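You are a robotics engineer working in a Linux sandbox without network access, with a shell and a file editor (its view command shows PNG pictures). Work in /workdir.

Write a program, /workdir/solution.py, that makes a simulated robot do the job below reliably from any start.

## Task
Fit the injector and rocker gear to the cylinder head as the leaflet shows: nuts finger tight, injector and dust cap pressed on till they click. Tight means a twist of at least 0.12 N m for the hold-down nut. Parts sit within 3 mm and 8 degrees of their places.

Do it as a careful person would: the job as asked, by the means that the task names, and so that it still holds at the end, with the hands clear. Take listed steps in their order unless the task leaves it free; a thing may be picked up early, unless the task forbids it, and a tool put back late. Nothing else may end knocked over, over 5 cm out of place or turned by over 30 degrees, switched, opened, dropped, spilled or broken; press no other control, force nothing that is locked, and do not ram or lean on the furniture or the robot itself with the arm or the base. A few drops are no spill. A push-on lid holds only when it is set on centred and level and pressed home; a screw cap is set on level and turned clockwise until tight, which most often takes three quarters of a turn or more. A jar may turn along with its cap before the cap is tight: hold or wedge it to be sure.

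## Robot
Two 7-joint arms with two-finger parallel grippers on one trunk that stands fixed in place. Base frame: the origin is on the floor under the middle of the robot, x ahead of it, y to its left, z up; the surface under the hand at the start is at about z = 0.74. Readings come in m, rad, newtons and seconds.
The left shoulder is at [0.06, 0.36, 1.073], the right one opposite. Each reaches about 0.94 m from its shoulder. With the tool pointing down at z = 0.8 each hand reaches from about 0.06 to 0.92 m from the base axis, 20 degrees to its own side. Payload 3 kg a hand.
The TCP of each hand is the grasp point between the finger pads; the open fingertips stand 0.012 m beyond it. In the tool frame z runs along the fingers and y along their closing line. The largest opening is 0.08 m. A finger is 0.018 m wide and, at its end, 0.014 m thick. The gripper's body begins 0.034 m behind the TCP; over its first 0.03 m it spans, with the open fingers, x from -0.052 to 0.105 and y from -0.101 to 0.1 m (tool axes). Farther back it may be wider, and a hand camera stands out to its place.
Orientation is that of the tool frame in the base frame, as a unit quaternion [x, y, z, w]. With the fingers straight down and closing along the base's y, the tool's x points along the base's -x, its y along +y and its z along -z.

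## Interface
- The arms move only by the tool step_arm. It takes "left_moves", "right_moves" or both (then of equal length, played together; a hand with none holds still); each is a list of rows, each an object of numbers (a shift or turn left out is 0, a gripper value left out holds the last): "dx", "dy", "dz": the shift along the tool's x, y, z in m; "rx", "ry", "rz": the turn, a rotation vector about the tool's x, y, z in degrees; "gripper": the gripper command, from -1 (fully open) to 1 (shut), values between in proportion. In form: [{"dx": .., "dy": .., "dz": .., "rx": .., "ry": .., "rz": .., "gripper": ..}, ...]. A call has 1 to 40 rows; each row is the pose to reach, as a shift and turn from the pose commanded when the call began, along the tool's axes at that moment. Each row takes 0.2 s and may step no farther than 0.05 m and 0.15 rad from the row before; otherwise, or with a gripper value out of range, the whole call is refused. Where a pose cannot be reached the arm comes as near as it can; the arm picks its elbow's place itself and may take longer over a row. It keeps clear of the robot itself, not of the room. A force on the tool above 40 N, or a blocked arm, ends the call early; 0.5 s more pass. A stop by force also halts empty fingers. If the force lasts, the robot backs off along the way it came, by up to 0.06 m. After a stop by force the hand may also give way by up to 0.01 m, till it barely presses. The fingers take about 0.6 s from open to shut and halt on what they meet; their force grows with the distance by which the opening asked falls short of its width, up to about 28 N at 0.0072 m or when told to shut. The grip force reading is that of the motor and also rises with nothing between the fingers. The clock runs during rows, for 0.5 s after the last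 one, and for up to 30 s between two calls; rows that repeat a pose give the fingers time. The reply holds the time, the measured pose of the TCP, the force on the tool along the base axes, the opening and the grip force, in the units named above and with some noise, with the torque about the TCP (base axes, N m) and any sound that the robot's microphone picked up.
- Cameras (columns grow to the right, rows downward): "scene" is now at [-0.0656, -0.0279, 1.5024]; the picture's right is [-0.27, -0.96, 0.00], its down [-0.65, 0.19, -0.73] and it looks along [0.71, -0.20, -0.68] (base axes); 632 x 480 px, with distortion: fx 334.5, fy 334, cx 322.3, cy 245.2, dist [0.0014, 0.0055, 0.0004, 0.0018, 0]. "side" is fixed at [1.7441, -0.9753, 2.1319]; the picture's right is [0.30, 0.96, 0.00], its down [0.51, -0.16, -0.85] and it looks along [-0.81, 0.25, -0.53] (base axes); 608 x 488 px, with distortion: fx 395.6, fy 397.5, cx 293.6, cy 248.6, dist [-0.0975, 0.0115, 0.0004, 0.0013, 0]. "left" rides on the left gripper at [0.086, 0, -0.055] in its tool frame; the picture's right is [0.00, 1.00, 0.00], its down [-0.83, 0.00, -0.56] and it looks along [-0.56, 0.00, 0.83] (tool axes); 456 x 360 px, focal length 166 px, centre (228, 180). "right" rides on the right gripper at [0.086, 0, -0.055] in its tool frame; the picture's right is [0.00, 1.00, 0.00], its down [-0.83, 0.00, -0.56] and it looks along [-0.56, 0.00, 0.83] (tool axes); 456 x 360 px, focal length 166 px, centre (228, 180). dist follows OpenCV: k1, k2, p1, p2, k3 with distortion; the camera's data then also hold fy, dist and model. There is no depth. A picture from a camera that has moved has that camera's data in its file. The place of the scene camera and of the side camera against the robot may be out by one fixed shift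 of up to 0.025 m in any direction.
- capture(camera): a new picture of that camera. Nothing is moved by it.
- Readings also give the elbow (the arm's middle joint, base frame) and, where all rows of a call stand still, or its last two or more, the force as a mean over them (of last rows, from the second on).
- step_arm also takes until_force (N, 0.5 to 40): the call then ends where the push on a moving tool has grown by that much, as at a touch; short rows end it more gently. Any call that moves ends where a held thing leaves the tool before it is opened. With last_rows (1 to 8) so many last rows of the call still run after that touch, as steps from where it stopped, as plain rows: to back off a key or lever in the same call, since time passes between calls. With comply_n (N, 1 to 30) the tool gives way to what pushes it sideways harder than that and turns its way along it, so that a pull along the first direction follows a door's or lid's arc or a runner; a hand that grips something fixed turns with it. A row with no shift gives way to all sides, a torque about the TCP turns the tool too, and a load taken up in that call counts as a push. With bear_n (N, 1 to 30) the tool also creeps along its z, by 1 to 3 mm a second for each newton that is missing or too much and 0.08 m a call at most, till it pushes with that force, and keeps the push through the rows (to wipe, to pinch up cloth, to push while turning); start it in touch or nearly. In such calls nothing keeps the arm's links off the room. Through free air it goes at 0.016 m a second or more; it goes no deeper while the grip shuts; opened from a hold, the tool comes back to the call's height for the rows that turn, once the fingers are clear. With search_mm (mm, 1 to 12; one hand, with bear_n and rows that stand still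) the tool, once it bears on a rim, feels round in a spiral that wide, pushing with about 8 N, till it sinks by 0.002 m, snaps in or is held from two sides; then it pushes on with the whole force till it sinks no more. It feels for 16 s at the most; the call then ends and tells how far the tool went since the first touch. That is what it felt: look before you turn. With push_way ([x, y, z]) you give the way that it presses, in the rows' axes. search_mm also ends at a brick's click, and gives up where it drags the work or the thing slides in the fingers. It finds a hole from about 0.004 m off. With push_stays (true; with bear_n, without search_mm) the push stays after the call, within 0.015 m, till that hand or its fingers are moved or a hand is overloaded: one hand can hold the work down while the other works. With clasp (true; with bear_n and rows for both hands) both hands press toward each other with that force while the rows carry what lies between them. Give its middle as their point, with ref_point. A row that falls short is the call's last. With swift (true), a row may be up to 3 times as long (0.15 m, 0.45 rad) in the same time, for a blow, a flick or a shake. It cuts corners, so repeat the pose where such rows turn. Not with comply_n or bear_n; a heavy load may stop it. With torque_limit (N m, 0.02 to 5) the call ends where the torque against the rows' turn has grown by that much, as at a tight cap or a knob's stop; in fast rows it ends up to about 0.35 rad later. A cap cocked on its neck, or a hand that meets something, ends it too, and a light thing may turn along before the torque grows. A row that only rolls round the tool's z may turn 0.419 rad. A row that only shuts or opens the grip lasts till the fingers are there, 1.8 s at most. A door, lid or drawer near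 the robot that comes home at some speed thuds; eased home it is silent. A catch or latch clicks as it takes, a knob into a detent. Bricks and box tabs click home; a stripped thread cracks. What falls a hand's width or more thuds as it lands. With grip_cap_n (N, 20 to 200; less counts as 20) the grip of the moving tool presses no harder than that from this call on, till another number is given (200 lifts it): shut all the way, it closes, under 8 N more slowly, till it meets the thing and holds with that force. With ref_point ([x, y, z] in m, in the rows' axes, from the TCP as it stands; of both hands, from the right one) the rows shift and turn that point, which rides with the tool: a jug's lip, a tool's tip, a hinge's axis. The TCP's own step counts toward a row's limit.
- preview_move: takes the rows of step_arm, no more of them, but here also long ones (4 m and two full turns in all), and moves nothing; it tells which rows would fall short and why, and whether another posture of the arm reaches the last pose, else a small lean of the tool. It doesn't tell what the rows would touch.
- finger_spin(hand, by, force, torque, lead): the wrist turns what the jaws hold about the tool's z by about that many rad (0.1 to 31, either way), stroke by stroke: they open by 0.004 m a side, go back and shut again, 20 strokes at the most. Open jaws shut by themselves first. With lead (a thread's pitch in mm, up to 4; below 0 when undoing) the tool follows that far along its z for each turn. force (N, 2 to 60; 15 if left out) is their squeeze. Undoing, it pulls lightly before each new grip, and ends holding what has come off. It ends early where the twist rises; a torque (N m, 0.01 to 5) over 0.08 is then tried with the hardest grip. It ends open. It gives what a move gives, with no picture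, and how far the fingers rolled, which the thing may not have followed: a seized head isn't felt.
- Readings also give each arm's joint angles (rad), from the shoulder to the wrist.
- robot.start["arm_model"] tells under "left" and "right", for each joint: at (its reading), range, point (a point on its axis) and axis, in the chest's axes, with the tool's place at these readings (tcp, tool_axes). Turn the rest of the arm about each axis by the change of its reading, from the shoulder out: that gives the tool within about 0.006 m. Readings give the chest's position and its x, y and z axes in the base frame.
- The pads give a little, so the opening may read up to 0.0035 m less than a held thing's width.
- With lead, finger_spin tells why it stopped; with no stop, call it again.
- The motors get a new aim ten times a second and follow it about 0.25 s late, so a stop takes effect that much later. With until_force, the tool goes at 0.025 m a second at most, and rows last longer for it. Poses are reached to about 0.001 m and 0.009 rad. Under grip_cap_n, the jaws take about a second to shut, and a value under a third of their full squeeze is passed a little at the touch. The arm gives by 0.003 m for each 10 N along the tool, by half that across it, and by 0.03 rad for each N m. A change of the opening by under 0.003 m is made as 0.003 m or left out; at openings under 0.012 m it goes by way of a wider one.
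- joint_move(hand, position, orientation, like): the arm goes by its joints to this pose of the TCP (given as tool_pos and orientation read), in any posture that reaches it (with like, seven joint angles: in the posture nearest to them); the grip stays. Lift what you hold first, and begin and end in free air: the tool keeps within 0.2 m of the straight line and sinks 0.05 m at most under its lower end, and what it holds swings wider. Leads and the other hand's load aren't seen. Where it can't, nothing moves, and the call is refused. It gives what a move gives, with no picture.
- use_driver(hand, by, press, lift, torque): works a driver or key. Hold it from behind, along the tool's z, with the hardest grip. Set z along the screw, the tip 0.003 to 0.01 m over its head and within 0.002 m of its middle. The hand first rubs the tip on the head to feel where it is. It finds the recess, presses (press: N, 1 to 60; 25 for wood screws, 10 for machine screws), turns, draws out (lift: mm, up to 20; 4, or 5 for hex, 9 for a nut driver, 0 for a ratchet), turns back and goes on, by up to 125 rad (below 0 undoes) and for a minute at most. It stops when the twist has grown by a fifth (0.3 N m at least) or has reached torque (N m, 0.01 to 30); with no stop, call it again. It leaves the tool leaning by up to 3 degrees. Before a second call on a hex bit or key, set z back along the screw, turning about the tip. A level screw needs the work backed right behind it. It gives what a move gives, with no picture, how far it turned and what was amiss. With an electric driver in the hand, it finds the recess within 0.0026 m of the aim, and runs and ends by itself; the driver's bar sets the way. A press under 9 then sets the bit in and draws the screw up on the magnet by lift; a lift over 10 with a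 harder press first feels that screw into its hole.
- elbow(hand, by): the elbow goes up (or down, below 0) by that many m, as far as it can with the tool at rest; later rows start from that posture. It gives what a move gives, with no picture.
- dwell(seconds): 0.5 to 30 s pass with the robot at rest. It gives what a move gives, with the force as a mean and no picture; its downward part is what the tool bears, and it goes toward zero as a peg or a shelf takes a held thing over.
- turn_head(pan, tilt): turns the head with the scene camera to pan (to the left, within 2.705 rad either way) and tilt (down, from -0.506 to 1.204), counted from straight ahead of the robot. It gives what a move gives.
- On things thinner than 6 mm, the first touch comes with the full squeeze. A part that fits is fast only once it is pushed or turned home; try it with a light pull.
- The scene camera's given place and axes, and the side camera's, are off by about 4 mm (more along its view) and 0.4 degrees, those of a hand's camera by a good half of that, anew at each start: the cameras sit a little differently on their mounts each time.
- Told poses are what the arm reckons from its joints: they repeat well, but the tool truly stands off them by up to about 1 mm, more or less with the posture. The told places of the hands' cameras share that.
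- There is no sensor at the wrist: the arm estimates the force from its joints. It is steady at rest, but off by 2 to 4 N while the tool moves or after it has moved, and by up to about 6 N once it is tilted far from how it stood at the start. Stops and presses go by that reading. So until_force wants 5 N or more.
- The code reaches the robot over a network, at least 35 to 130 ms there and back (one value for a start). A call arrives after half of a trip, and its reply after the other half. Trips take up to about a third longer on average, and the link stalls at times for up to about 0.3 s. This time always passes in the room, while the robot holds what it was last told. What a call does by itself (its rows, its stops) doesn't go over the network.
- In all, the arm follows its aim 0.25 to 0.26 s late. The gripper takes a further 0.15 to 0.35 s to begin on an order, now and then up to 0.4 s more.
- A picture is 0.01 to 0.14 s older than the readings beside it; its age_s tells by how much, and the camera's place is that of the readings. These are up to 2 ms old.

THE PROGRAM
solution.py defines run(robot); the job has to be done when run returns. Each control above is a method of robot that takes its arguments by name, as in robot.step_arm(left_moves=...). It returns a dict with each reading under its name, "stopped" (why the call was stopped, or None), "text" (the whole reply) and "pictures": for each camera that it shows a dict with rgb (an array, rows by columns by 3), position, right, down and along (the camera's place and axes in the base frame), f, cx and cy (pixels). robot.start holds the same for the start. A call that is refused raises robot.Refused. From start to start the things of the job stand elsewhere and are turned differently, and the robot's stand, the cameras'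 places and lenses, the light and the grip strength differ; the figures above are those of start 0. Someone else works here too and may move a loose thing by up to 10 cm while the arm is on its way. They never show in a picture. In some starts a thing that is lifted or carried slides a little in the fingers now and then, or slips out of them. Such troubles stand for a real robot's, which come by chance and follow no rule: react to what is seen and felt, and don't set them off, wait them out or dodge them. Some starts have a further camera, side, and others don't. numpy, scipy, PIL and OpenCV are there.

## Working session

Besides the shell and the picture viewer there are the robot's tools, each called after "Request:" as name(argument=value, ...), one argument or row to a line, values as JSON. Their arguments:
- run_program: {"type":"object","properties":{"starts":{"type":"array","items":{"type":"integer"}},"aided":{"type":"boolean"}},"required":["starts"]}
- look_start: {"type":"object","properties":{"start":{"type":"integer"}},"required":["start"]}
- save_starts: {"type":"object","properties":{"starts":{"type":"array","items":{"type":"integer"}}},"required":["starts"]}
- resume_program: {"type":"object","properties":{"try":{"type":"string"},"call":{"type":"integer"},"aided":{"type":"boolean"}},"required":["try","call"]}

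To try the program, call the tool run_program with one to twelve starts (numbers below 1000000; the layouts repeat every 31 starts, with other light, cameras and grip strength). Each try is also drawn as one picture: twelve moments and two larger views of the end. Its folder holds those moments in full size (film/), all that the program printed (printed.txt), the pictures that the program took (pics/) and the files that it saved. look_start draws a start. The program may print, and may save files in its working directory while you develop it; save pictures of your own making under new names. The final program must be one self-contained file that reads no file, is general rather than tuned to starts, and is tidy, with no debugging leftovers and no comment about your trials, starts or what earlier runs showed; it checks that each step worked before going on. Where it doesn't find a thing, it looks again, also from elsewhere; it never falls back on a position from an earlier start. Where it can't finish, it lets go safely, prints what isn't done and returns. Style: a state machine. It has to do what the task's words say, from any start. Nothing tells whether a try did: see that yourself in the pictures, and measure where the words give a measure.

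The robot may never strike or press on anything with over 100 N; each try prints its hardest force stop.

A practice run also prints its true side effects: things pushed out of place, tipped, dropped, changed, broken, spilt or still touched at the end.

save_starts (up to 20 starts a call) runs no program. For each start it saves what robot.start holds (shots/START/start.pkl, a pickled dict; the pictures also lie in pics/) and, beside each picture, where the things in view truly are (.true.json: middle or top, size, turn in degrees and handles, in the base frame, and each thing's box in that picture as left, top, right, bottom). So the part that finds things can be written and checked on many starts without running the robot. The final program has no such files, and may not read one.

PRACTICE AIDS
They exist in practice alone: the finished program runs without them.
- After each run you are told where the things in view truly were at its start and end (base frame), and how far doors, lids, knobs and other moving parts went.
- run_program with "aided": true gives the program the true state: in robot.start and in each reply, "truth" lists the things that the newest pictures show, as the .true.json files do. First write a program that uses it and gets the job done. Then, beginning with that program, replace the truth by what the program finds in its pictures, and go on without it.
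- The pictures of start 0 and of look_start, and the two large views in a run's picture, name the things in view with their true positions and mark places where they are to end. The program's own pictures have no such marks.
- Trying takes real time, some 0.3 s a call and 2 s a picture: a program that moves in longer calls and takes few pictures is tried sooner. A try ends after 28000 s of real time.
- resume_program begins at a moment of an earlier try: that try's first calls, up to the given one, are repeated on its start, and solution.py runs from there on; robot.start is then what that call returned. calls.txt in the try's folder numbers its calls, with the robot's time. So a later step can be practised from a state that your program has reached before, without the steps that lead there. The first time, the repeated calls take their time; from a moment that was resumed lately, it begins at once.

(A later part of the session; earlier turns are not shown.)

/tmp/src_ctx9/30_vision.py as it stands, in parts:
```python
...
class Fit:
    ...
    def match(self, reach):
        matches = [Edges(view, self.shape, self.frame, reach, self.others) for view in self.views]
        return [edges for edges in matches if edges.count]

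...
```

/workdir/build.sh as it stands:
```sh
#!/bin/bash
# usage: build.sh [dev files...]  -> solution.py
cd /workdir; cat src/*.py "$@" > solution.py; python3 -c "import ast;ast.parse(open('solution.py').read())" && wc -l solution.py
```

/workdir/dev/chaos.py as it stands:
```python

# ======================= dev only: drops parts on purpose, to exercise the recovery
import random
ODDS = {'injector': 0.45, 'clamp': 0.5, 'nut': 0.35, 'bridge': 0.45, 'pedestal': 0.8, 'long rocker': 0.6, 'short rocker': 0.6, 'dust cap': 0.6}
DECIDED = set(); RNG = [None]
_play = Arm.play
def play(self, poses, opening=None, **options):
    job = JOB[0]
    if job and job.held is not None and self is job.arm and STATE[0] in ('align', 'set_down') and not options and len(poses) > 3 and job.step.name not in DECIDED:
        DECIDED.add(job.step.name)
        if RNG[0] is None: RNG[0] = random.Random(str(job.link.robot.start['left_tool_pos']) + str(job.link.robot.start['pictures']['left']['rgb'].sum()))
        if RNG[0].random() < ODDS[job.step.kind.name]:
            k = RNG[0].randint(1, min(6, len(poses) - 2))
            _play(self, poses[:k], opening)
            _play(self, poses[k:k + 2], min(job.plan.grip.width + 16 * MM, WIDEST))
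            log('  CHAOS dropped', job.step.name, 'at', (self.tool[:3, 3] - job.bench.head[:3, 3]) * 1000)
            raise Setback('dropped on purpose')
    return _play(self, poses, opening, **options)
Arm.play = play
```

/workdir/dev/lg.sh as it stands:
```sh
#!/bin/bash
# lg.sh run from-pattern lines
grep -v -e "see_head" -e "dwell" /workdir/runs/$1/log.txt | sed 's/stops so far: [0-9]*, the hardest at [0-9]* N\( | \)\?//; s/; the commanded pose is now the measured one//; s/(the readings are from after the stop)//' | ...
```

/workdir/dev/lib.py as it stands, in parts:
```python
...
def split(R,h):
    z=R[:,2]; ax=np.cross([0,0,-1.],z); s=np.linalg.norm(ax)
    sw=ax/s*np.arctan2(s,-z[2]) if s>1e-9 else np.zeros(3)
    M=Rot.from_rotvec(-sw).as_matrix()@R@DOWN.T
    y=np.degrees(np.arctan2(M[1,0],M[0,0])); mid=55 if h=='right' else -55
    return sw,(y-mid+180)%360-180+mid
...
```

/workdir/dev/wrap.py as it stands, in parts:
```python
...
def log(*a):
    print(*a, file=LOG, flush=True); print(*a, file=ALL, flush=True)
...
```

Request:
run_program(
  starts=[205,207,236,238,217,218,220,222],
  aided=true,
)

```text
start 205: the program ran to its end; ended at 1604 s after 629 calls; force stops 0; side effects: none; picture: runs/029_start205/film.png
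truly, at the start (base frame, m): injector clamp middle [0.582, 0.313, 0.746], turned -51.0 degrees; valve bridge middle [0.697, -0.477, 0.755], turned 88.0 degrees; long rocker arm middle [0.631, -0.272, 0.764], turned 69.0 degrees; valve bridge middle [0.447, -0.482, 0.747], turned -88.0 degrees; short rocker arm middle [0.588, -0.58, 0.755], turned 92.0 degrees; rocker pedestal middle [0.556, -0.393, 0.769], turned -141.0 degrees; new injector middle [0.68, 0.179, 0.831], turned -96.0 degrees; dust cap middle [0.484, -0.057, 0.748], turned 177.0 degrees; hold-down nut middle [0.526, 0.157, 0.751], turned -86.0 degrees; hold-down nut middle [0.769, 0.101, 0.747], turned -14.0 degrees; hold-down nut middle [0.529, -0.114, 0.747], turned 94.0 degrees; head kit board middle [0.645, -0.375, 0.749], turned -90.0 degrees; head kit board middle [0.625, 0.129, 0.788], turned -96.0 degrees
truly, at the end (base frame, m): injector clamp middle [0.609, -0.11, 0.888], turned -90.0 degrees; valve bridge middle [0.652, -0.144, 0.9], turned 90.0 degrees; long rocker arm middle [0.689, -0.077, 0.915], turned -87.0 degrees; valve bridge middle [0.628, -0.076, 0.9], turned -90.0 degrees; short rocker arm middle [0.702, -0.144, 0.915], turned -87.0 degrees; rocker pedestal middle [0.716, -0.111, 0.883], turned -89.0 degrees; new injector middle [0.64, -0.11, 0.859], turned -121.0 degrees; dust cap middle [0.64, -0.11, 0.934], turned -118.0 degrees; hold-down nut middle [0.716, -0.076, 0.93], turned 115.0 degrees; hold-down nut middle [0.574, -0.11, 0.9], turned -171.0 degrees; hold-down nut middle [0.716, -0.144, 0.93], turned 131.0 degrees

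start 207: the program ran to its end; ended at 1517 s after 672 calls; force stops 0; side effects: none; picture: runs/029_start207/film.png
truly, at the start (base frame, m): injector clamp middle [0.581, 0.207, 0.754], turned -139.0 degrees; valve bridge middle [0.503, -0.514, 0.747], turned -149.0 degrees; long rocker arm middle [0.77, -0.325, 0.762], turned -147.0 degrees; valve bridge middle [0.731, -0.566, 0.752], turned 2.0 degrees; short rocker arm middle [0.525, -0.191, 0.755], turned 167.0 degrees; rocker pedestal middle [0.525, -0.397, 0.761], turned -63.0 degrees; new injector middle [0.712, 0.158, 0.831], turned -102.0 degrees; dust cap middle [0.68, -0.002, 0.749], turned -12.0 degrees; hold-down nut middle [0.576, 0.021, 0.751], turned -90.0 degrees; hold-down nut middle [0.659, -0.035, 0.747], turned 107.0 degrees; hold-down nut middle [0.795, 0.231, 0.747], turned -33.0 degrees; head kit board middle [0.652, 0.114, 0.788], turned -102.0 degrees
truly, at the end (base frame, m): injector clamp middle [0.659, -0.16, 0.888], turned -90.0 degrees; valve bridge middle [0.677, -0.126, 0.9], turned -90.0 degrees; long rocker arm middle [0.74, -0.126, 0.915], turned -90.0 degrees; valve bridge middle [0.702, -0.194, 0.9], turned -90.0 degrees; short rocker arm middle [0.751, -0.194, 0.915], turned -90.0 degrees; rocker pedestal middle [0.766, -0.16, 0.883], turned -90.0 degrees; new injector middle [0.69, -0.16, 0.859], turned -75.0 degrees; dust cap middle [0.69, -0.16, 0.934], turned 46.0 degrees; hold-down nut middle [0.766, -0.194, 0.93], turned -172.0 degrees; hold-down nut middle [0.766, -0.126, 0.93], turned 71.0 degrees; hold-down nut middle [0.624, -0.16, 0.9], turned -105.0 degrees

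start 236: the program ran to its end; ended at 1495 s after 589 calls; force stops 0; side effects: none; picture: runs/029_start236/film.png
truly, at the start (base frame, m): injector clamp middle [0.582, 0.313, 0.746], turned -51.0 degrees; valve bridge middle [0.697, -0.477, 0.755], turned 88.0 degrees; long rocker arm middle [0.631, -0.272, 0.764], turned 69.0 degrees; valve bridge middle [0.447, -0.482, 0.747], turned -88.0 degrees; short rocker arm middle [0.588, -0.58, 0.755], turned 92.0 degrees; rocker pedestal middle [0.556, -0.393, 0.769], turned -141.0 degrees; new injector middle [0.68, 0.179, 0.831], turned -96.0 degrees; dust cap middle [0.484, -0.057, 0.748], turned 177.0 degrees; hold-down nut middle [0.526, 0.157, 0.751], turned -86.0 degrees; hold-down nut middle [0.769, 0.101, 0.747], turned -14.0 degrees; hold-down nut middle [0.529, -0.113, 0.747], turned 94.0 degrees; head kit board middle [0.625, 0.13, 0.788], turned -96.0 degrees; leaflet middle [0.936, 0.164, 0.873], turned -94.0 degrees
truly, at the end (base frame, m): injector clamp middle [0.609, -0.11, 0.888], turned -90.0 degrees; valve bridge middle [0.652, -0.144, 0.9], turned 90.0 degrees; long rocker arm middle [0.69, -0.076, 0.915], turned -90.0 degrees; valve bridge middle [0.628, -0.076, 0.9], turned -90.0 degrees; short rocker arm middle [0.701, -0.144, 0.915], turned -89.0 degrees; rocker pedestal middle [0.716, -0.11, 0.883], turned -90.0 degrees; new injector middle [0.64, -0.11, 0.859], turned -120.0 degrees; dust cap middle [0.64, -0.11, 0.934], turned -115.0 degrees; hold-down nut middle [0.716, -0.076, 0.93], turned 133.0 degrees; hold-down nut middle [0.574, -0.11, 0.9], turned -106.0 degrees; hold-down nut middle [0.716, -0.144, 0.93], turned 136.0 degrees
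Setback: the fingers have too little room at the nut.

start 238: the program ran to its end; ended at 1559 s after 657 calls; force stops 0; side effects: none; picture: runs/029_start238/film.png
truly, at the start (base frame, m): injector clamp middle [0.581, 0.207, 0.754], turned -139.0 degrees; valve bridge middle [0.503, -0.514, 0.747], turned -149.0 degrees; long rocker arm middle [0.77, -0.325, 0.762], turned -147.0 degrees; valve bridge middle [0.731, -0.566, 0.752], turned 2.0 degrees; short rocker arm middle [0.525, -0.191, 0.755], turned 167.0 degrees; rocker pedestal middle [0.525, -0.397, 0.761], turned -63.0 degrees; new injector middle [0.712, 0.158, 0.831], turned -102.0 degrees; dust cap middle [0.68, -0.002, 0.749], turned -12.0 degrees; hold-down nut middle [0.576, 0.021, 0.751], turned -90.0 degrees; hold-down nut middle [0.659, -0.035, 0.747], turned 107.0 degrees; hold-down nut middle [0.795, 0.231, 0.747], turned -33.0 degrees; head kit board middle [0.652, 0.114, 0.788], turned -102.0 degrees; leaflet middle [0.961, 0.161, 0.873], turned -81.0 degrees
truly, at the end (base frame, m): injector clamp middle [0.659, -0.16, 0.888], turned -90.0 degrees; valve bridge middle [0.702, -0.194, 0.9], turned -90.0 degrees; long rocker arm middle [0.74, -0.127, 0.915], turned -90.0 degrees; valve bridge middle [0.678, -0.126, 0.9], turned -90.0 degrees; short rocker arm middle [0.752, -0.194, 0.915], turned -87.0 degrees; rocker pedestal middle [0.767, -0.161, 0.883], turned -90.0 degrees; new injector middle [0.69, -0.16, 0.859], turned -75.0 degrees; dust cap middle [0.69, -0.16, 0.934], turned -108.0 degrees; hold-down nut middle [0.766, -0.194, 0.93], turned -172.0 degrees; hold-down nut middle [0.766, -0.126, 0.93], turned 77.0 degrees; hold-down nut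 middle [0.624, -0.16, 0.9], turned -111.0 degrees
Setback: the fingers have too little room at the dust cap.

start 217: the program ran to its end; ended at 1500 s after 613 calls; force stops 0; side effects: none; picture: runs/029_start217/film.png
truly, at the start (base frame, m): injector clamp middle [0.418, -0.025, 0.746], turned -102.0 degrees; valve bridge middle [0.897, -0.544, 0.747], turned 156.0 degrees; long rocker arm middle [0.658, -0.367, 0.76], turned 105.0 degrees; valve bridge middle [0.63, -0.525, 0.755], turned 73.0 degrees; short rocker arm middle [0.644, -0.455, 0.763], turned -88.0 degrees; rocker pedestal middle [0.382, -0.535, 0.761], turned 85.0 degrees; new injector middle [0.694, 0.081, 0.831], turned -90.0 degrees; dust cap middle [0.587, 0.07, 0.755], turned -174.0 degrees; hold-down nut middle [0.688, 0.199, 0.747], turned -164.0 degrees; hold-down nut middle [0.582, -0.07, 0.754], turned -115.0 degrees; hold-down nut middle [0.547, 0.192, 0.747], turned -171.0 degrees; head kit board middle [0.643, 0.026, 0.788], turned -90.0 degrees; head kit board middle [0.611, -0.466, 0.749], turned -88.0 degrees
truly, at the end (base frame, m): injector clamp middle [0.609, -0.21, 0.888], turned -91.0 degrees; valve bridge middle [0.652, -0.244, 0.9], turned 90.0 degrees; long rocker arm middle [0.689, -0.176, 0.915], turned -90.0 degrees; valve bridge middle [0.627, -0.176, 0.9], turned 90.0 degrees; short rocker arm middle [0.702, -0.245, 0.915], turned -90.0 degrees; rocker pedestal middle [0.716, -0.211, 0.883], turned 90.0 degrees; new injector middle [0.64, -0.21, 0.859], turned -105.0 degrees; dust cap middle [0.64, -0.21, 0.934], turned -174.0 degrees; hold-down nut middle [0.716, -0.244, 0.93], turned 133.0 degrees; hold-down nut middle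 [0.716, -0.176, 0.93], turned 12.0 degrees; hold-down nut middle [0.574, -0.21, 0.9], turned 130.0 degrees

start 218: the program ran to its end; ended at 1499 s after 647 calls; force stops 0; side effects: none; picture: runs/029_start218/film.png
truly, at the start (base frame, m): injector clamp middle [0.475, 0.036, 0.746], turned 37.0 degrees; valve bridge middle [0.846, -0.343, 0.747], turned 95.0 degrees; long rocker arm middle [0.82, -0.226, 0.758], turned 130.0 degrees; valve bridge middle [0.821, -0.413, 0.751], turned 110.0 degrees; short rocker arm middle [0.489, -0.148, 0.755], turned 148.0 degrees; rocker pedestal middle [0.454, -0.316, 0.761], turned 75.0 degrees; new injector middle [0.74, 0.245, 0.831], turned -90.0 degrees; dust cap middle [0.627, 0.318, 0.748], turned -5.0 degrees; hold-down nut middle [0.873, 0.047, 0.747], turned -162.0 degrees; hold-down nut middle [0.604, 0.368, 0.747], turned 31.0 degrees; hold-down nut middle [0.622, 0.193, 0.754], turned 41.0 degrees; head kit board middle [0.695, -0.325, 0.749], turned -90.0 degrees; head kit board middle [0.69, 0.19, 0.788], turned -90.0 degrees
truly, at the end (base frame, m): injector clamp middle [0.659, -0.06, 0.888], turned -90.0 degrees; valve bridge middle [0.677, -0.026, 0.9], turned 89.0 degrees; long rocker arm middle [0.74, -0.026, 0.915], turned -90.0 degrees; valve bridge middle [0.701, -0.094, 0.9], turned -90.0 degrees; short rocker arm middle [0.752, -0.094, 0.915], turned -90.0 degrees; rocker pedestal middle [0.766, -0.06, 0.883], turned 90.0 degrees; new injector middle [0.69, -0.06, 0.859], turned -106.0 degrees; dust cap middle [0.69, -0.06, 0.934], turned -7.0 degrees; hold-down nut middle [0.766, -0.094, 0.93], turned 9.0 degrees; hold-down nut middle [0.624, -0.06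, 0.9], turned 11.0 degrees; hold-down nut middle [0.766, -0.026, 0.93], turned 10.0 degrees

start 220: the program ran to its end; ended at 1252 s after 547 calls; force stops 0; side effects: none; picture: runs/029_start220/film.png
truly, at the start (base frame, m): injector clamp middle [0.758, 0.171, 0.751], turned 44.0 degrees; valve bridge middle [0.405, -0.175, 0.747], turned 20.0 degrees; long rocker arm middle [0.742, -0.166, 0.762], turned -74.0 degrees; valve bridge middle [0.674, -0.471, 0.747], turned -126.0 degrees; short rocker arm middle [0.641, -0.304, 0.763], turned -179.0 degrees; rocker pedestal middle [0.539, -0.344, 0.767], turned -176.0 degrees; new injector middle [0.697, 0.295, 0.831], turned -91.0 degrees; dust cap middle [0.55, 0.185, 0.755], turned 53.0 degrees; hold-down nut middle [0.437, 0.255, 0.747], turned 149.0 degrees; hold-down nut middle [0.742, 0.388, 0.747], turned 93.0 degrees; hold-down nut middle [0.473, 0.086, 0.747], turned -163.0 degrees; head kit board middle [0.646, 0.241, 0.788], turned -91.0 degrees; head kit board middle [0.673, -0.266, 0.749], turned -92.0 degrees; leaflet middle [0.95, 0.28, 0.873], turned -89.0 degrees
truly, at the end (base frame, m): injector clamp middle [0.609, -0.01, 0.888], turned -89.0 degrees; valve bridge middle [0.628, 0.024, 0.9], turned -91.0 degrees; long rocker arm middle [0.689, 0.023, 0.915], turned -90.0 degrees; valve bridge middle [0.652, -0.044, 0.9], turned -90.0 degrees; short rocker arm middle [0.702, -0.044, 0.915], turned -90.0 degrees; rocker pedestal middle [0.716, -0.011, 0.883], turned -89.0 degrees; new injector middle [0.64, -0.01, 0.859], turned -120.0 degrees; dust cap middle [0.64, -0.01, 0.934], turned 37.0 degrees; hold-down nut middle [0.574, -0.01, 0.9], turned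 -168.0 degrees; hold-down nut middle [0.716, -0.044, 0.93], turned 136.0 degrees; hold-down nut middle [0.716, 0.024, 0.93], turned 137.0 degrees
Setback: the short rocker does not lie as it did.

start 222: the program ran to its end; ended at 1826 s after 827 calls; force stops 0; side effects: none; picture: runs/029_start222/film.png
truly, at the start (base frame, m): injector clamp middle [0.684, 0.423, 0.746], turned -157.0 degrees; valve bridge middle [0.457, -0.025, 0.747], turned 153.0 degrees; long rocker arm middle [0.747, -0.458, 0.754], turned 120.0 degrees; valve bridge middle [0.455, -0.33, 0.747], turned -57.0 degrees; short rocker arm middle [0.782, -0.132, 0.755], turned -91.0 degrees; rocker pedestal middle [0.852, -0.335, 0.761], turned 43.0 degrees; new injector middle [0.69, 0.295, 0.831], turned -90.0 degrees; dust cap middle [0.674, 0.249, 0.755], turned 144.0 degrees; hold-down nut middle [0.445, 0.084, 0.747], turned 118.0 degrees; hold-down nut middle [0.501, 0.046, 0.747], turned -67.0 degrees; hold-down nut middle [0.678, 0.122, 0.747], turned 45.0 degrees; head kit board middle [0.645, -0.275, 0.749], turned -90.0 degrees; head kit board middle [0.64, 0.24, 0.788], turned -90.0 degrees
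truly, at the end (base frame, m): injector clamp middle [0.609, -0.01, 0.888], turned -90.0 degrees; valve bridge middle [0.651, -0.044, 0.9], turned -90.0 degrees; long rocker arm middle [0.689, 0.024, 0.915], turned -87.0 degrees; valve bridge middle [0.627, 0.024, 0.9], turned -91.0 degrees; short rocker arm middle [0.701, -0.044, 0.915], turned -91.0 degrees; rocker pedestal middle [0.716, -0.009, 0.883], turned 90.0 degrees; new injector middle [0.64, -0.01, 0.859], turned -120.0 degrees; dust cap middle [0.64, -0.01, 0.934], turned -120.0 degrees; hold-down nut middle [0.574, -0.01, 0.9], turned 133.0 degrees; hold-down nut middle [0.716, 0.024, 0.93], turned -105.0 degrees; hold-down nut middle [0.716, -0.044, 0.93], turned 11.0 degrees
Setback: the left arm did not get there (stopped in row 9 (left hand): the held thing left the tool; the commanded pose is now the measured one).
Setback: the left arm did not get there (stopped in row 8 (left hand): the held thing left the tool; the commanded pose is now the measured one).
```

```bash
cd /workdir && cp solution.py /tmp/sol_029.py && rm -rf /tmp/src_ctx10 && cp -r src /tmp/src_ctx10 && ./build.sh dev/wrap.py dev/chaos.py
```

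```text
2235 solution.py
```

Request:
run_program(
  starts=[223,224,225,226,227,228],
  aided=true,
)

```text
start 223: the program ran to its end; ended at 1259 s after 663 calls; force stops 0; side effects: none; picture: runs/030_start223/film.png
truly, at the start (base frame, m): injector clamp middle [0.597, 0.089, 0.754], turned 3.0 degrees; valve bridge middle [0.883, -0.473, 0.747], turned -19.0 degrees; long rocker arm middle [0.684, -0.366, 0.762], turned -2.0 degrees; valve bridge middle [0.598, -0.541, 0.747], turned 88.0 degrees; short rocker arm middle [0.483, -0.273, 0.755], turned -67.0 degrees; rocker pedestal middle [0.507, -0.376, 0.761], turned 131.0 degrees; new injector middle [0.69, 0.195, 0.831], turned -90.0 degrees; dust cap middle [0.843, -0.076, 0.748], turned 164.0 degrees; hold-down nut middle [0.5, 0.173, 0.747], turned -73.0 degrees; hold-down nut middle [0.793, -0.076, 0.747], turned -1.0 degrees; hold-down nut middle [0.647, 0.047, 0.754], turned 28.0 degrees; head kit board middle [0.64, 0.14, 0.788], turned -90.0 degrees; leaflet middle [0.93, 0.243, 0.873], turned -95.0 degrees; head kit board middle [0.733, -0.366, 0.749], turned -91.0 degrees
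truly, at the end (base frame, m): injector clamp middle [0.597, 0.089, 0.754], turned 3.0 degrees; valve bridge middle [0.883, -0.473, 0.747], turned -19.0 degrees; long rocker arm middle [0.684, -0.366, 0.762], turned -2.0 degrees; valve bridge middle [0.598, -0.541, 0.747], turned 88.0 degrees; short rocker arm middle [0.483, -0.273, 0.755], turned -67.0 degrees; rocker pedestal middle [0.507, -0.376, 0.761], turned 131.0 degrees; new injector middle [0.674, -0.09, 0.868], turned -10.0 degrees; dust cap middle [0.769, 0.015, 0.748], turned 160.0 degrees; hold-down nut middle [0.5, 0.173, 0.747], turned -73.0 degrees; hold-down nut middle [0.753, 0.061, 0.747], turned -11.0 degrees; hold-down nut middle [0.647, 0.047, 0.754], turned 28.0 degrees
Setback: dropped on purpose.
Setback: no injector was found.
Setback: no injector was found.
Setback: no injector was found.
Not done: injector, clamp, clamp nut, left bridge, right bridge, pedestal, long rocker, short rocker, left rocker nut, right rocker nut, dust cap

start 224: the program ran to its end; ended at 2118 s after 1089 calls; force stops 0; side effects: none; picture: runs/030_start224/film.png
truly, at the start (base frame, m): injector clamp middle [0.594, 0.046, 0.754], turned -56.0 degrees; valve bridge middle [0.636, -0.288, 0.755], turned 172.0 degrees; long rocker arm middle [0.429, -0.351, 0.754], turned -173.0 degrees; valve bridge middle [0.893, -0.403, 0.747], turned 154.0 degrees; short rocker arm middle [0.46, -0.122, 0.755], turned -49.0 degrees; rocker pedestal middle [0.816, -0.168, 0.761], turned 61.0 degrees; new injector middle [0.7, 0.179, 0.831], turned -94.0 degrees; dust cap middle [0.705, 0.275, 0.748], turned 132.0 degrees; hold-down nut middle [0.432, 0.231, 0.747], turned 16.0 degrees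; hold-down nut middle [0.491, -0.015, 0.747], turned 13.0 degrees; hold-down nut middle [0.729, 0.123, 0.754], turned 34.0 degrees; head kit board middle [0.646, 0.127, 0.788], turned -94.0 degrees; head kit board middle [0.645, -0.375, 0.749], turned -90.0 degrees
truly, at the end (base frame, m): injector clamp middle [0.594, 0.046, 0.754], turned -56.0 degrees; valve bridge middle [0.636, -0.288, 0.755], turned 172.0 degrees; long rocker arm middle [0.429, -0.351, 0.754], turned -173.0 degrees; valve bridge middle [0.893, -0.403, 0.747], turned 154.0 degrees; short rocker arm middle [0.46, -0.122, 0.755], turned -49.0 degrees; rocker pedestal middle [0.816, -0.168, 0.761], turned 61.0 degrees; new injector middle [0.629, 0.19, 0.762], turned -120.0 degrees; dust cap middle [0.705, 0.275, 0.748], turned 132.0 degrees; hold-down nut middle [0.432, 0.231, 0.747], turned 16.0 degrees; hold-down nut middle [0.491, -0.015, 0.747], turned 13.0 degrees; hold-down nut middle [0.729, 0.123, 0.754], turned 34.0 degrees
Setback: dropped on purpose.
Setback: the injector does not lie as it did.
Setback: the injector does not lie as it did.
Setback: the injector does not lie as it did.
Setback: the injector does not lie as it did.
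Setback: no injector was found.
Setback: no injector was found.
Not done: injector, clamp, clamp nut, left bridge, right bridge, pedestal, long rocker, short rocker, left rocker nut, right rocker nut, dust cap

start 225: the program ran to its end; ended at 1810 s after 787 calls; force stops 0; side effects: none; picture: runs/030_start225/film.png
truly, at the start (base frame, m): injector clamp middle [0.524, 0.3, 0.751], turned 72.0 degrees; valve bridge middle [0.663, -0.181, 0.755], turned -16.0 degrees; long rocker arm middle [0.48, 0.067, 0.754], turned -156.0 degrees; valve bridge middle [0.788, -0.228, 0.747], turned 35.0 degrees; short rocker arm middle [0.497, -0.278, 0.763], turned 92.0 degrees; rocker pedestal middle [0.49, -0.134, 0.768], turned 153.0 degrees; new injector middle [0.69, 0.345, 0.831], turned -90.0 degrees; dust cap middle [0.591, 0.451, 0.748], turned 35.0 degrees; hold-down nut middle [0.668, 0.435, 0.747], turned -1.0 degrees; hold-down nut middle [0.5, 0.407, 0.747], turned 139.0 degrees; hold-down nut middle [0.408, 0.108, 0.747], turned -43.0 degrees; head kit board middle [0.64, 0.29, 0.788], turned -90.0 degrees
truly, at the end (base frame, m): injector clamp middle [0.609, 0.04, 0.888], turned -90.0 degrees; valve bridge middle [0.627, 0.074, 0.9], turned -90.0 degrees; long rocker arm middle [0.69, 0.075, 0.915], turned -92.0 degrees; valve bridge middle [0.652, 0.006, 0.9], turned -90.0 degrees; short rocker arm middle [0.702, 0.006, 0.915], turned -90.0 degrees; rocker pedestal middle [0.717, 0.04, 0.883], turned 90.0 degrees; new injector middle [0.64, 0.04, 0.859], turned -110.0 degrees; dust cap middle [0.64, 0.04, 0.934], turned -7.0 degrees; hold-down nut middle [0.574, 0.04, 0.9], turned -48.0 degrees; hold-down nut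 middle [0.716, 0.074, 0.93], turned 77.0 degrees; hold-down nut middle [0.716, 0.006, 0.93], turned -108.0 degrees
Setback: the left arm did not get there (stopped in row 6 (left hand): the held thing left the tool; the commanded pose is now the measured one).
Setback: dropped on purpose.
Setback: dropped on purpose.
Setback: the long rocker does not lie as it did.
Setback: dropped on purpose.
Setback: dropped on purpose.
Setback: the fingers have too little room at the nut.

start 226: the program ran to its end; ended at 1307 s after 658 calls; force stops 0; side effects: none; picture: runs/030_start226/film.png
truly, at the start (base frame, m): injector clamp middle [0.677, 0.092, 0.754], turned 58.0 degrees; valve bridge middle [0.47, -0.22, 0.747], turned -151.0 degrees; long rocker arm middle [0.648, -0.54, 0.754], turned 87.0 degrees; valve bridge middle [0.81, -0.215, 0.747], turned 145.0 degrees; short rocker arm middle [0.728, -0.414, 0.763], turned 6.0 degrees; rocker pedestal middle [0.479, -0.373, 0.761], turned -77.0 degrees; new injector middle [0.69, 0.195, 0.831], turned -90.0 degrees; dust cap middle [0.71, 0.296, 0.748], turned -137.0 degrees; hold-down nut middle [0.773, 0.145, 0.747], turned -126.0 degrees; hold-down nut middle [0.711, 0.25, 0.75], turned -9.0 degrees; hold-down nut middle [0.387, 0.0, 0.747], turned 92.0 degrees; head kit board middle [0.64, 0.14, 0.788], turned -90.0 degrees; leaflet middle [0.925, 0.136, 0.873], turned -92.0 degrees; head kit board middle [0.645, -0.375, 0.749], turned -90.0 degrees
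truly, at the end (base frame, m): injector clamp middle [0.609, -0.11, 0.888], turned -89.0 degrees; valve bridge middle [0.627, -0.076, 0.9], turned 90.0 degrees; long rocker arm middle [0.648, -0.54, 0.754], turned 87.0 degrees; valve bridge middle [0.653, -0.143, 0.9], turned -90.0 degrees; short rocker arm middle [0.728, -0.414, 0.763], turned 6.0 degrees; rocker pedestal middle [0.479, -0.373, 0.761], turned -77.0 degrees; new injector middle [0.64, -0.11, 0.859], turned -120.0 degrees; dust cap middle [0.71, 0.296, 0.748], turned -137.0 degrees; hold-down nut middle [0.773, 0.145, 0.747], turned -126.0 degrees; hold-down nut middle [0.71, 0.25, 0.75], turned -10.0 degrees; hold-down nut middle [0.574, -0.11, 0.9], turned 78.0 degrees
Setback: dropped on purpose.
Setback: the right bridge does not sit right.
Setback: the bridge does not lie as it did.
Setback: no bridge was found.
Setback: no bridge was found.
Setback: no bridge was found.
Not done: right bridge, pedestal, long rocker, short rocker, left rocker nut, right rocker nut, dust cap

start 227: the program ran to its end; ended at 1983 s after 862 calls; force stops 1, the hardest at 40 N; side effects: none; picture: runs/030_start227/film.png
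truly, at the start (base frame, m): injector clamp middle [0.765, 0.218, 0.751], turned 77.0 degrees; valve bridge middle [0.525, -0.176, 0.753], turned 85.0 degrees; long rocker arm middle [0.758, -0.126, 0.755], turned -93.0 degrees; valve bridge middle [0.666, -0.205, 0.755], turned 78.0 degrees; short rocker arm middle [0.862, -0.3, 0.755], turned 59.0 degrees; rocker pedestal middle [0.376, -0.246, 0.761], turned 136.0 degrees; new injector middle [0.69, 0.295, 0.831], turned -90.0 degrees; dust cap middle [0.639, 0.141, 0.755], turned -45.0 degrees; hold-down nut middle [0.654, 0.257, 0.754], turned -78.0 degrees; hold-down nut middle [0.493, 0.164, 0.747], turned 52.0 degrees; hold-down nut middle [0.604, 0.236, 0.754], turned -175.0 degrees; head kit board middle [0.64, -0.269, 0.749], turned -89.0 degrees; head kit board middle [0.64, 0.24, 0.788], turned -90.0 degrees
truly, at the end (base frame, m): injector clamp middle [0.609, -0.01, 0.888], turned -90.0 degrees; valve bridge middle [0.628, 0.024, 0.9], turned 90.0 degrees; long rocker arm middle [0.689, 0.024, 0.915], turned -90.0 degrees; valve bridge middle [0.652, -0.044, 0.9], turned -90.0 degrees; short rocker arm middle [0.702, -0.044, 0.915], turned -90.0 degrees; rocker pedestal middle [0.716, -0.01, 0.883], turned 90.0 degrees; new injector middle [0.64, -0.01, 0.859], turned -120.0 degrees; dust cap middle [0.64, -0.01, 0.934], turned 44.0 degrees; hold-down nut middle [0.716, -0.044, 0.93], turned -171.0 degrees; hold-down nut middle [0.574, -0.01, 0.9], turned 73.0 degrees; hold-down nut middle [0.716, 0.024, 0.93], turned -171.0 degrees
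Setback: dropped on purpose.
Setback: the nut is not in the fingers.
Setback: dropped on purpose.

start 228: the program ran to its end; ended at 1481 s after 686 calls; force stops 0; side effects: none; picture: runs/030_start228/film.png
truly, at the start (base frame, m): injector clamp middle [0.769, 0.405, 0.746], turned -19.0 degrees; valve bridge middle [0.607, -0.318, 0.755], turned -59.0 degrees; long rocker arm middle [0.835, -0.147, 0.759], turned 66.0 degrees; valve bridge middle [0.457, -0.129, 0.747], turned 45.0 degrees; short rocker arm middle [0.723, -0.4, 0.755], turned 89.0 degrees; rocker pedestal middle [0.508, -0.229, 0.761], turned -90.0 degrees; new injector middle [0.666, 0.356, 0.831], turned -89.0 degrees; dust cap middle [0.433, 0.295, 0.748], turned -130.0 degrees; hold-down nut middle [0.789, 0.228, 0.747], turned 29.0 degrees; hold-down nut middle [0.46, 0.096, 0.747], turned 16.0 degrees; hold-down nut middle [0.654, 0.207, 0.754], turned -114.0 degrees; head kit board middle [0.697, -0.228, 0.749], turned -98.0 degrees; head kit board middle [0.618, 0.3, 0.788], turned -89.0 degrees
truly, at the end (base frame, m): injector clamp middle [0.609, 0.04, 0.888], turned -90.0 degrees; valve bridge middle [0.627, 0.074, 0.9], turned -89.0 degrees; long rocker arm middle [0.689, 0.074, 0.915], turned -90.0 degrees; valve bridge middle [0.652, 0.006, 0.9], turned -90.0 degrees; short rocker arm middle [0.702, 0.005, 0.915], turned -90.0 degrees; rocker pedestal middle [0.716, 0.04, 0.883], turned -89.0 degrees; new injector middle [0.64, 0.04, 0.859], turned -120.0 degrees; dust cap middle [0.64, 0.04, 0.934], turned -146.0 degrees; hold-down nut middle [0.716, 0.006, 0.93], turned 8.0 degrees; hold-down nut middle [0.716, 0.074, 0.93], turned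 -44.0 degrees; hold-down nut middle [0.574, 0.04, 0.9], turned -111.0 degrees
Setback: the left arm did not get there (stopped in row 3 (left hand): the held thing left the tool; the commanded pose is now the measured one).
Setback: dropped on purpose.
Setback: the left arm did not get there (stopped in row 6 (left hand): the held thing left the tool; the commanded pose is now the measured one).
```

```bash
cd /workdir && bash dev/lg.sh 030_start226 "CHAOS" 75 230
```

```text
  CHAOS dropped clamp at [ 25.6 160.3  92.6]
  EXC Setback('dropped on purpose')
== recover [clamp] #194 t=353 cpu=87 mb=232 pic 53
  #195 t=355 step_a l n=1  pos=[666.4  51.1 832.9] F=[-0.9, 1.3, 0.7] w=24.6 g=0.2  
== find_again [clamp] #196 t=356 cpu=87 mb=232 pic 53
  recognise clamp v[53, 54] sup 0.58 moved [-0.1 -0.   0.1][-0.  0.  0.] at [647.6  86.4 748.1] lean 0 err [-1.2 -0.1 -0.2] true tilt 0 yaw 34.0
== choose [clamp] #202 t=363 cpu=92 mb=232 pic 55
== inspect [clamp] #202 t=363 cpu=94 mb=232 pic 55 plan left cost 2.0 pitch 0 x -35 depth 1.2 open 29 seat True lean 0
  follow d=0.1 clamp v[55, 56] sup 0.66 moved [-1.7 -1.1  0.1][-0. -0.  0.] at [647.7  86.3 748.1] lean 0 err [-1.1 -0.2 -0.2] true tilt 0 yaw 34.0
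== pick [clamp] #208 t=377 cpu=94 mb=232 pic 57
  #212 t=381 step_a l n=4 {'until_force': 12} pos=[667.4  57.1 766.9] F=[1.7, 1.0, 0.2] w=28.7 g=0.0  
  #213 t=383 step_a l n=1  pos=[667.2  57.5 766.4] F=[1.4, 1.1, 0.0] w=16.5 g=25.6  
  see_held clamp v[57] sup 0.68  change [-0.9  0.1 -0.1][-0.   0.9 -0. ] err [-1.  -0.7 -0.4] true tilt 0 yaw 34.0
== align [clamp] #216 t=385 cpu=95 mb=232 pic 58
  see_held clamp v[58] sup 0.53  change [0.4 0.  0.4][-0.  -0.3  0. ] err [-0.9 -0.6  0.2] true tilt 1 yaw -90.0
  see_held clamp v[59] sup 0.52  change [0.2 0.  0.2][-0.  -0.1  0. ] err [-0.8  0.  -0.6] true tilt 1 yaw -90.0
== insert [clamp] #225 t=397 cpu=95 mb=232 pic 60 held [34.9 -0.1 18.3][179.9   0.    0.9]
  #226 t=400 step_a l n=12 {'until_force': 9} pos=[ 603.9 -110.4  903.9] F=[0.1, 0.7, -1.5] w=16.5 g=25.9 h=4.4 
== release [clamp] #226 t=400 cpu=95 mb=232 pic 60
  #227 t=401 step_a l n=1  pos=[ 603.9 -110.5  904.1] F=[0.6, 0.6, 0.4] w=22.6 g=0.0  
== check [clamp] #228 t=402 cpu=95 mb=232 pic 60
  check clamp v[60] sup 0.49 moved [0.1 0.3 0.5][-0.1 -0.   0.8] at [ 639.1 -109.7  882.1] lean 0 err [-0.7 -0.1 -0.2] true tilt 0 yaw -89.0
== choose [clamp nut] #230 t=403 cpu=95 mb=232 pic 61
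== inspect [clamp nut] #230 t=403 cpu=96 mb=232 pic 61 plan right cost 0.3 pitch 0 x 0 depth 3.2 open 27 seat True lean 0
  follow d=1.9 nut v[61, 62] sup 0.51 moved [0.1 0.1 0.1][ 0.  -0.  -2.1] at [388.1   0.8 740.1] lean 0 err [ 1.1  0.8 -0.6] true tilt 0 yaw 92.0
== pick [clamp nut] #238 t=421 cpu=97 mb=232 pic 63
  #242 t=425 step_a r n=5 {'until_force': 12} pos=[388.    0.3 757. ] F=[0.6, -1.1, 1.5] w=27.0 g=0.1  
  #243 t=426 step_a r n=1  pos=[388.    0.3 756.9] F=[0.4, -1.1, 1.6] w=14.5 g=25.8  
  see_held nut v[63] sup 0.64  change [ 0.4 -0.3  0.1][ 0.  -0.7  0. ] err [0.7 0.6 0.2] true tilt 0 yaw 90.0
== align [clamp nut] #246 t=429 cpu=97 mb=232 pic 64
  see_held nut v[64] sup 0.72  change [ 0.1 -0.  -0. ][ 0.  -0.2  0.1] err [ 0.9  0.9 -0.5] true tilt 0 yaw 91.0
  see_held nut v[65] sup 0.69  change [ 0.  -0.1 -0. ][ 0.  -0.1  0. ] err [ 0.9  1.  -0. ] true tilt 1 yaw 91.0
== insert [clamp nut] #256 t=438 cpu=97 mb=232 pic 66 held [-1.  -0.3 16.8][  0.3 179.1   0. ]
  #257 t=440 step_a r n=3 {'until_force': 9} pos=[ 574.5 -109.5  920. ] F=[1.9, -0.7, 5.3] w=14.5 g=26.1 h=8.6 
== tighten [clamp nut] #257 t=440 cpu=97 mb=232 pic 66
  #258 t=488 finger r n=0 {'by': 12, 'torque': 0.2} pos=[ 574.6 -109.2  916.7] F=[1.9, -0.9, 0.8] w=24.6 g=0.1  fingers rolled: 12.008 | strokes: 6
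  #261 t=539 finger r n=0 {'by': 12, 'torque': 0.2} pos=[ 574.6 -109.4  913.5] F=[2.3, 0.5, -0.6] w=27.5 g=0.0  fingers rolled: 12.008 | strokes: 6
  #264 t=590 finger r n=0 {'by': 12, 'torque': 0.2} pos=[ 574.3 -109.   910.7] F=[1.0, 0.7, -1.0] w=24.6 g=0.2  fingers rolled: 12.008 | strokes: 6
  #267 t=618 finger r n=0 {'by': 12, 'torque': 0.2} pos=[ 574.7 -109.9  910.3] F=[1.3, -0.5, -1.0] w=27.5 g=0.0  fingers rolled: 2.129 | strokes: 3 | stopped: the twist at the wrist rose to the torque asked for
== release [clamp nut] #267 t=618 cpu=97 mb=232 pic 66
  #268 t=619 step_a r n=1  pos=[ 574.7 -109.9  910.3] F=[1.3, -0.4, -0.9] w=24.4 g=0.1  
== check [clamp nut] #269 t=620 cpu=97 mb=232 pic 66
  check nut v[66] sup 0.64 moved [ 0.1 -0.1  0.3][ 0.2 -0.2 -9.5] at [ 574.7 -109.3  894.6] lean 0 err [0.7 0.7 0.9] true tilt 0 yaw 78.0
== choose [left bridge] #271 t=622 cpu=98 mb=232 pic 67
== inspect [left bridge] #271 t=622 cpu=101 mb=233 pic 67 plan right cost 1.8 pitch -4 x -10 depth 1.2 open 27 seat True lean 4
  follow d=0.5 bridge v[67, 68] sup 0.50 moved [ 0.1 -0.1  0.1][0.  0.  0.1] at [ 504.9 -262.5  740.1] lean 0 err [0.9 0.5 0.2] true tilt 0 yaw -151.0
== pick [left bridge] #277 t=631 cpu=101 mb=233 pic 69
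  #280 t=634 step_a r n=5 {'until_force': 12} pos=[ 509.7 -272.1  758.2] F=[2.9, -0.6, 1.2] w=27.5 g=0.1  
  #281 t=636 step_a r n=1  pos=[ 509.7 -272.1  758. ] F=[2.7, -1.1, 1.1] w=14.8 g=25.9  
  see_held bridge v[69] sup 0.45  change [0.9 0.2 0.2][ 0.  -0.8 -0.5] err [0.4 1.4 0.4] true tilt 0 yaw -151.0
== align [left bridge] #284 t=638 cpu=101 mb=233 pic 70
  see_held bridge v[70] sup 0.48  change [0.2 0.2 0.1][-0.  -0.4  0.3] err [ 1.3 -0.1  0.3] true tilt 1 yaw 91.0
  see_held bridge v[71] sup 0.48  change [ 0.1 -0.3 -0. ][ 0.  -0.1 -0.3] err [ 1.2 -0.3  0.3] true tilt 1 yaw 90.0
== insert [left bridge] #296 t=651 cpu=101 mb=233 pic 72 held [-10.5  -0.4  18.6][   0.7 -177.3    0.1]
  #297 t=653 step_a r n=3 {'until_force': 9} pos=[617.5 -75.7 911.1] F=[3.0, -1.6, 5.0] w=14.8 g=25.4 h=0.0 
== release [left bridge] #297 t=653 cpu=101 mb=233 pic 72
  #298 t=654 step_a r n=1  pos=[617.4 -75.7 910.9] F=[1.8, -0.9, 1.0] w=20.6 g=0.0  
== check [left bridge] #299 t=656 cpu=101 mb=233 pic 72
  check bridge v[72] sup 0.62 moved [-0.   0.   0.2][ 0.1 -0.8  0.7] at [628.4 -75.4 893.8] lean 1 err [1.3 0.5 0.9] true tilt 0 yaw 90.0
== choose [right bridge] #301 t=657 cpu=102 mb=233 pic 73
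== inspect [right bridge] #301 t=657 cpu=110 mb=233 pic 73 plan right cost 11.9 pitch -24 x -10 depth 1.2 open 41 seat True lean 24
  follow d=0.3 bridge v[73, 74] sup 0.53 moved [0.  0.  0.4][-0.  0. -0.] at [ 810.8 -214.6  740.4] lean 0 err [0.8 0.4 0.5] true tilt 0 yaw 145.0
== pick [right bridge] #308 t=674 cpu=110 mb=233 pic 75
  #311 t=678 step_a r n=6 {'until_force': 12} pos=[ 805.3 -226.9  756.4] F=[1.4, -1.0, 0.6] w=41.8 g=0.0  
  #312 t=680 step_a r n=1  pos=[ 805.  -227.   757.5] F=[0.2, -1.5, -1.0] w=14.5 g=25.7  
  see_held bridge v[75] sup 0.53  change [ 0.2 -0.6  0.4][-0.1 -2.3  0.3] err [0.3 0.4 2.4] true tilt 0 yaw 173.0
== align [right bridge] #315 t=682 cpu=110 mb=233 pic 76
  see_held skipped
  see_held skipped
== insert [right bridge] #328 t=697 cpu=111 mb=233 pic 78 held [-6.7  0.  20.1][  -0.4 -158.1   -0. ]
  #329 t=698 step_a r n=3 {'until_force': 9} pos=[ 666.4 -143.3  910.1] F=[3.3, -0.3, 3.1] w=14.5 g=26.0 h=0.7 stopped in row 3 (right hand): touch
  #330 t=699 step_a r n=1 {'until_force': 9} pos=[ 666.4 -143.2  910. ] F=[1.9, -1.2, 6.2] w=14.5 g=25.8 h=0.6 
== release [right bridge] #330 t=699 cpu=111 mb=233 pic 78
  #331 t=700 step_a r n=1  pos=[ 666.3 -143.3  910. ] F=[3.0, -0.6, 1.7] w=20.6 g=0.1  
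== check [right bridge] #332 t=702 cpu=111 mb=233 pic 78
  EXC Setback('the right bridge does not sit right')
```

```bash
cd /workdir && python3 - <<'E'
import glob,re,collections
c=collections.Counter(); n=0
for d in sorted(glob.glob('runs/0[12][0-9]_*')):
    try: L=open(d+'/log.txt').read().split('\n')
    except: continue
    n+=1; cur=None
    for l in L:
        m=re.match(r'== (\w+) \[(.*?)\]',l)
        if m: cur=m.groups()
        if 'EXC' in l and ('left the tool' in l or 'not in the fingers' in l): c[cur]+=1
print(n)
for k,v in sorted(c.items()): print(k,v)
E
```

```text
123
('align', 'clamp nut') 1
('align', 'left bridge') 2
('align', 'left rocker nut') 2
('align', 'pedestal') 3
('align', 'right bridge') 3
('align', 'short rocker') 4
('pick', 'clamp') 2
('pick', 'left bridge') 1
('pick', 'long rocker') 3
('pick', 'right bridge') 3
('pick', 'short rocker') 3
('set_down', 'left rocker nut') 1
('set_down', 'pedestal') 2
('set_down', 'right rocker nut') 2
```

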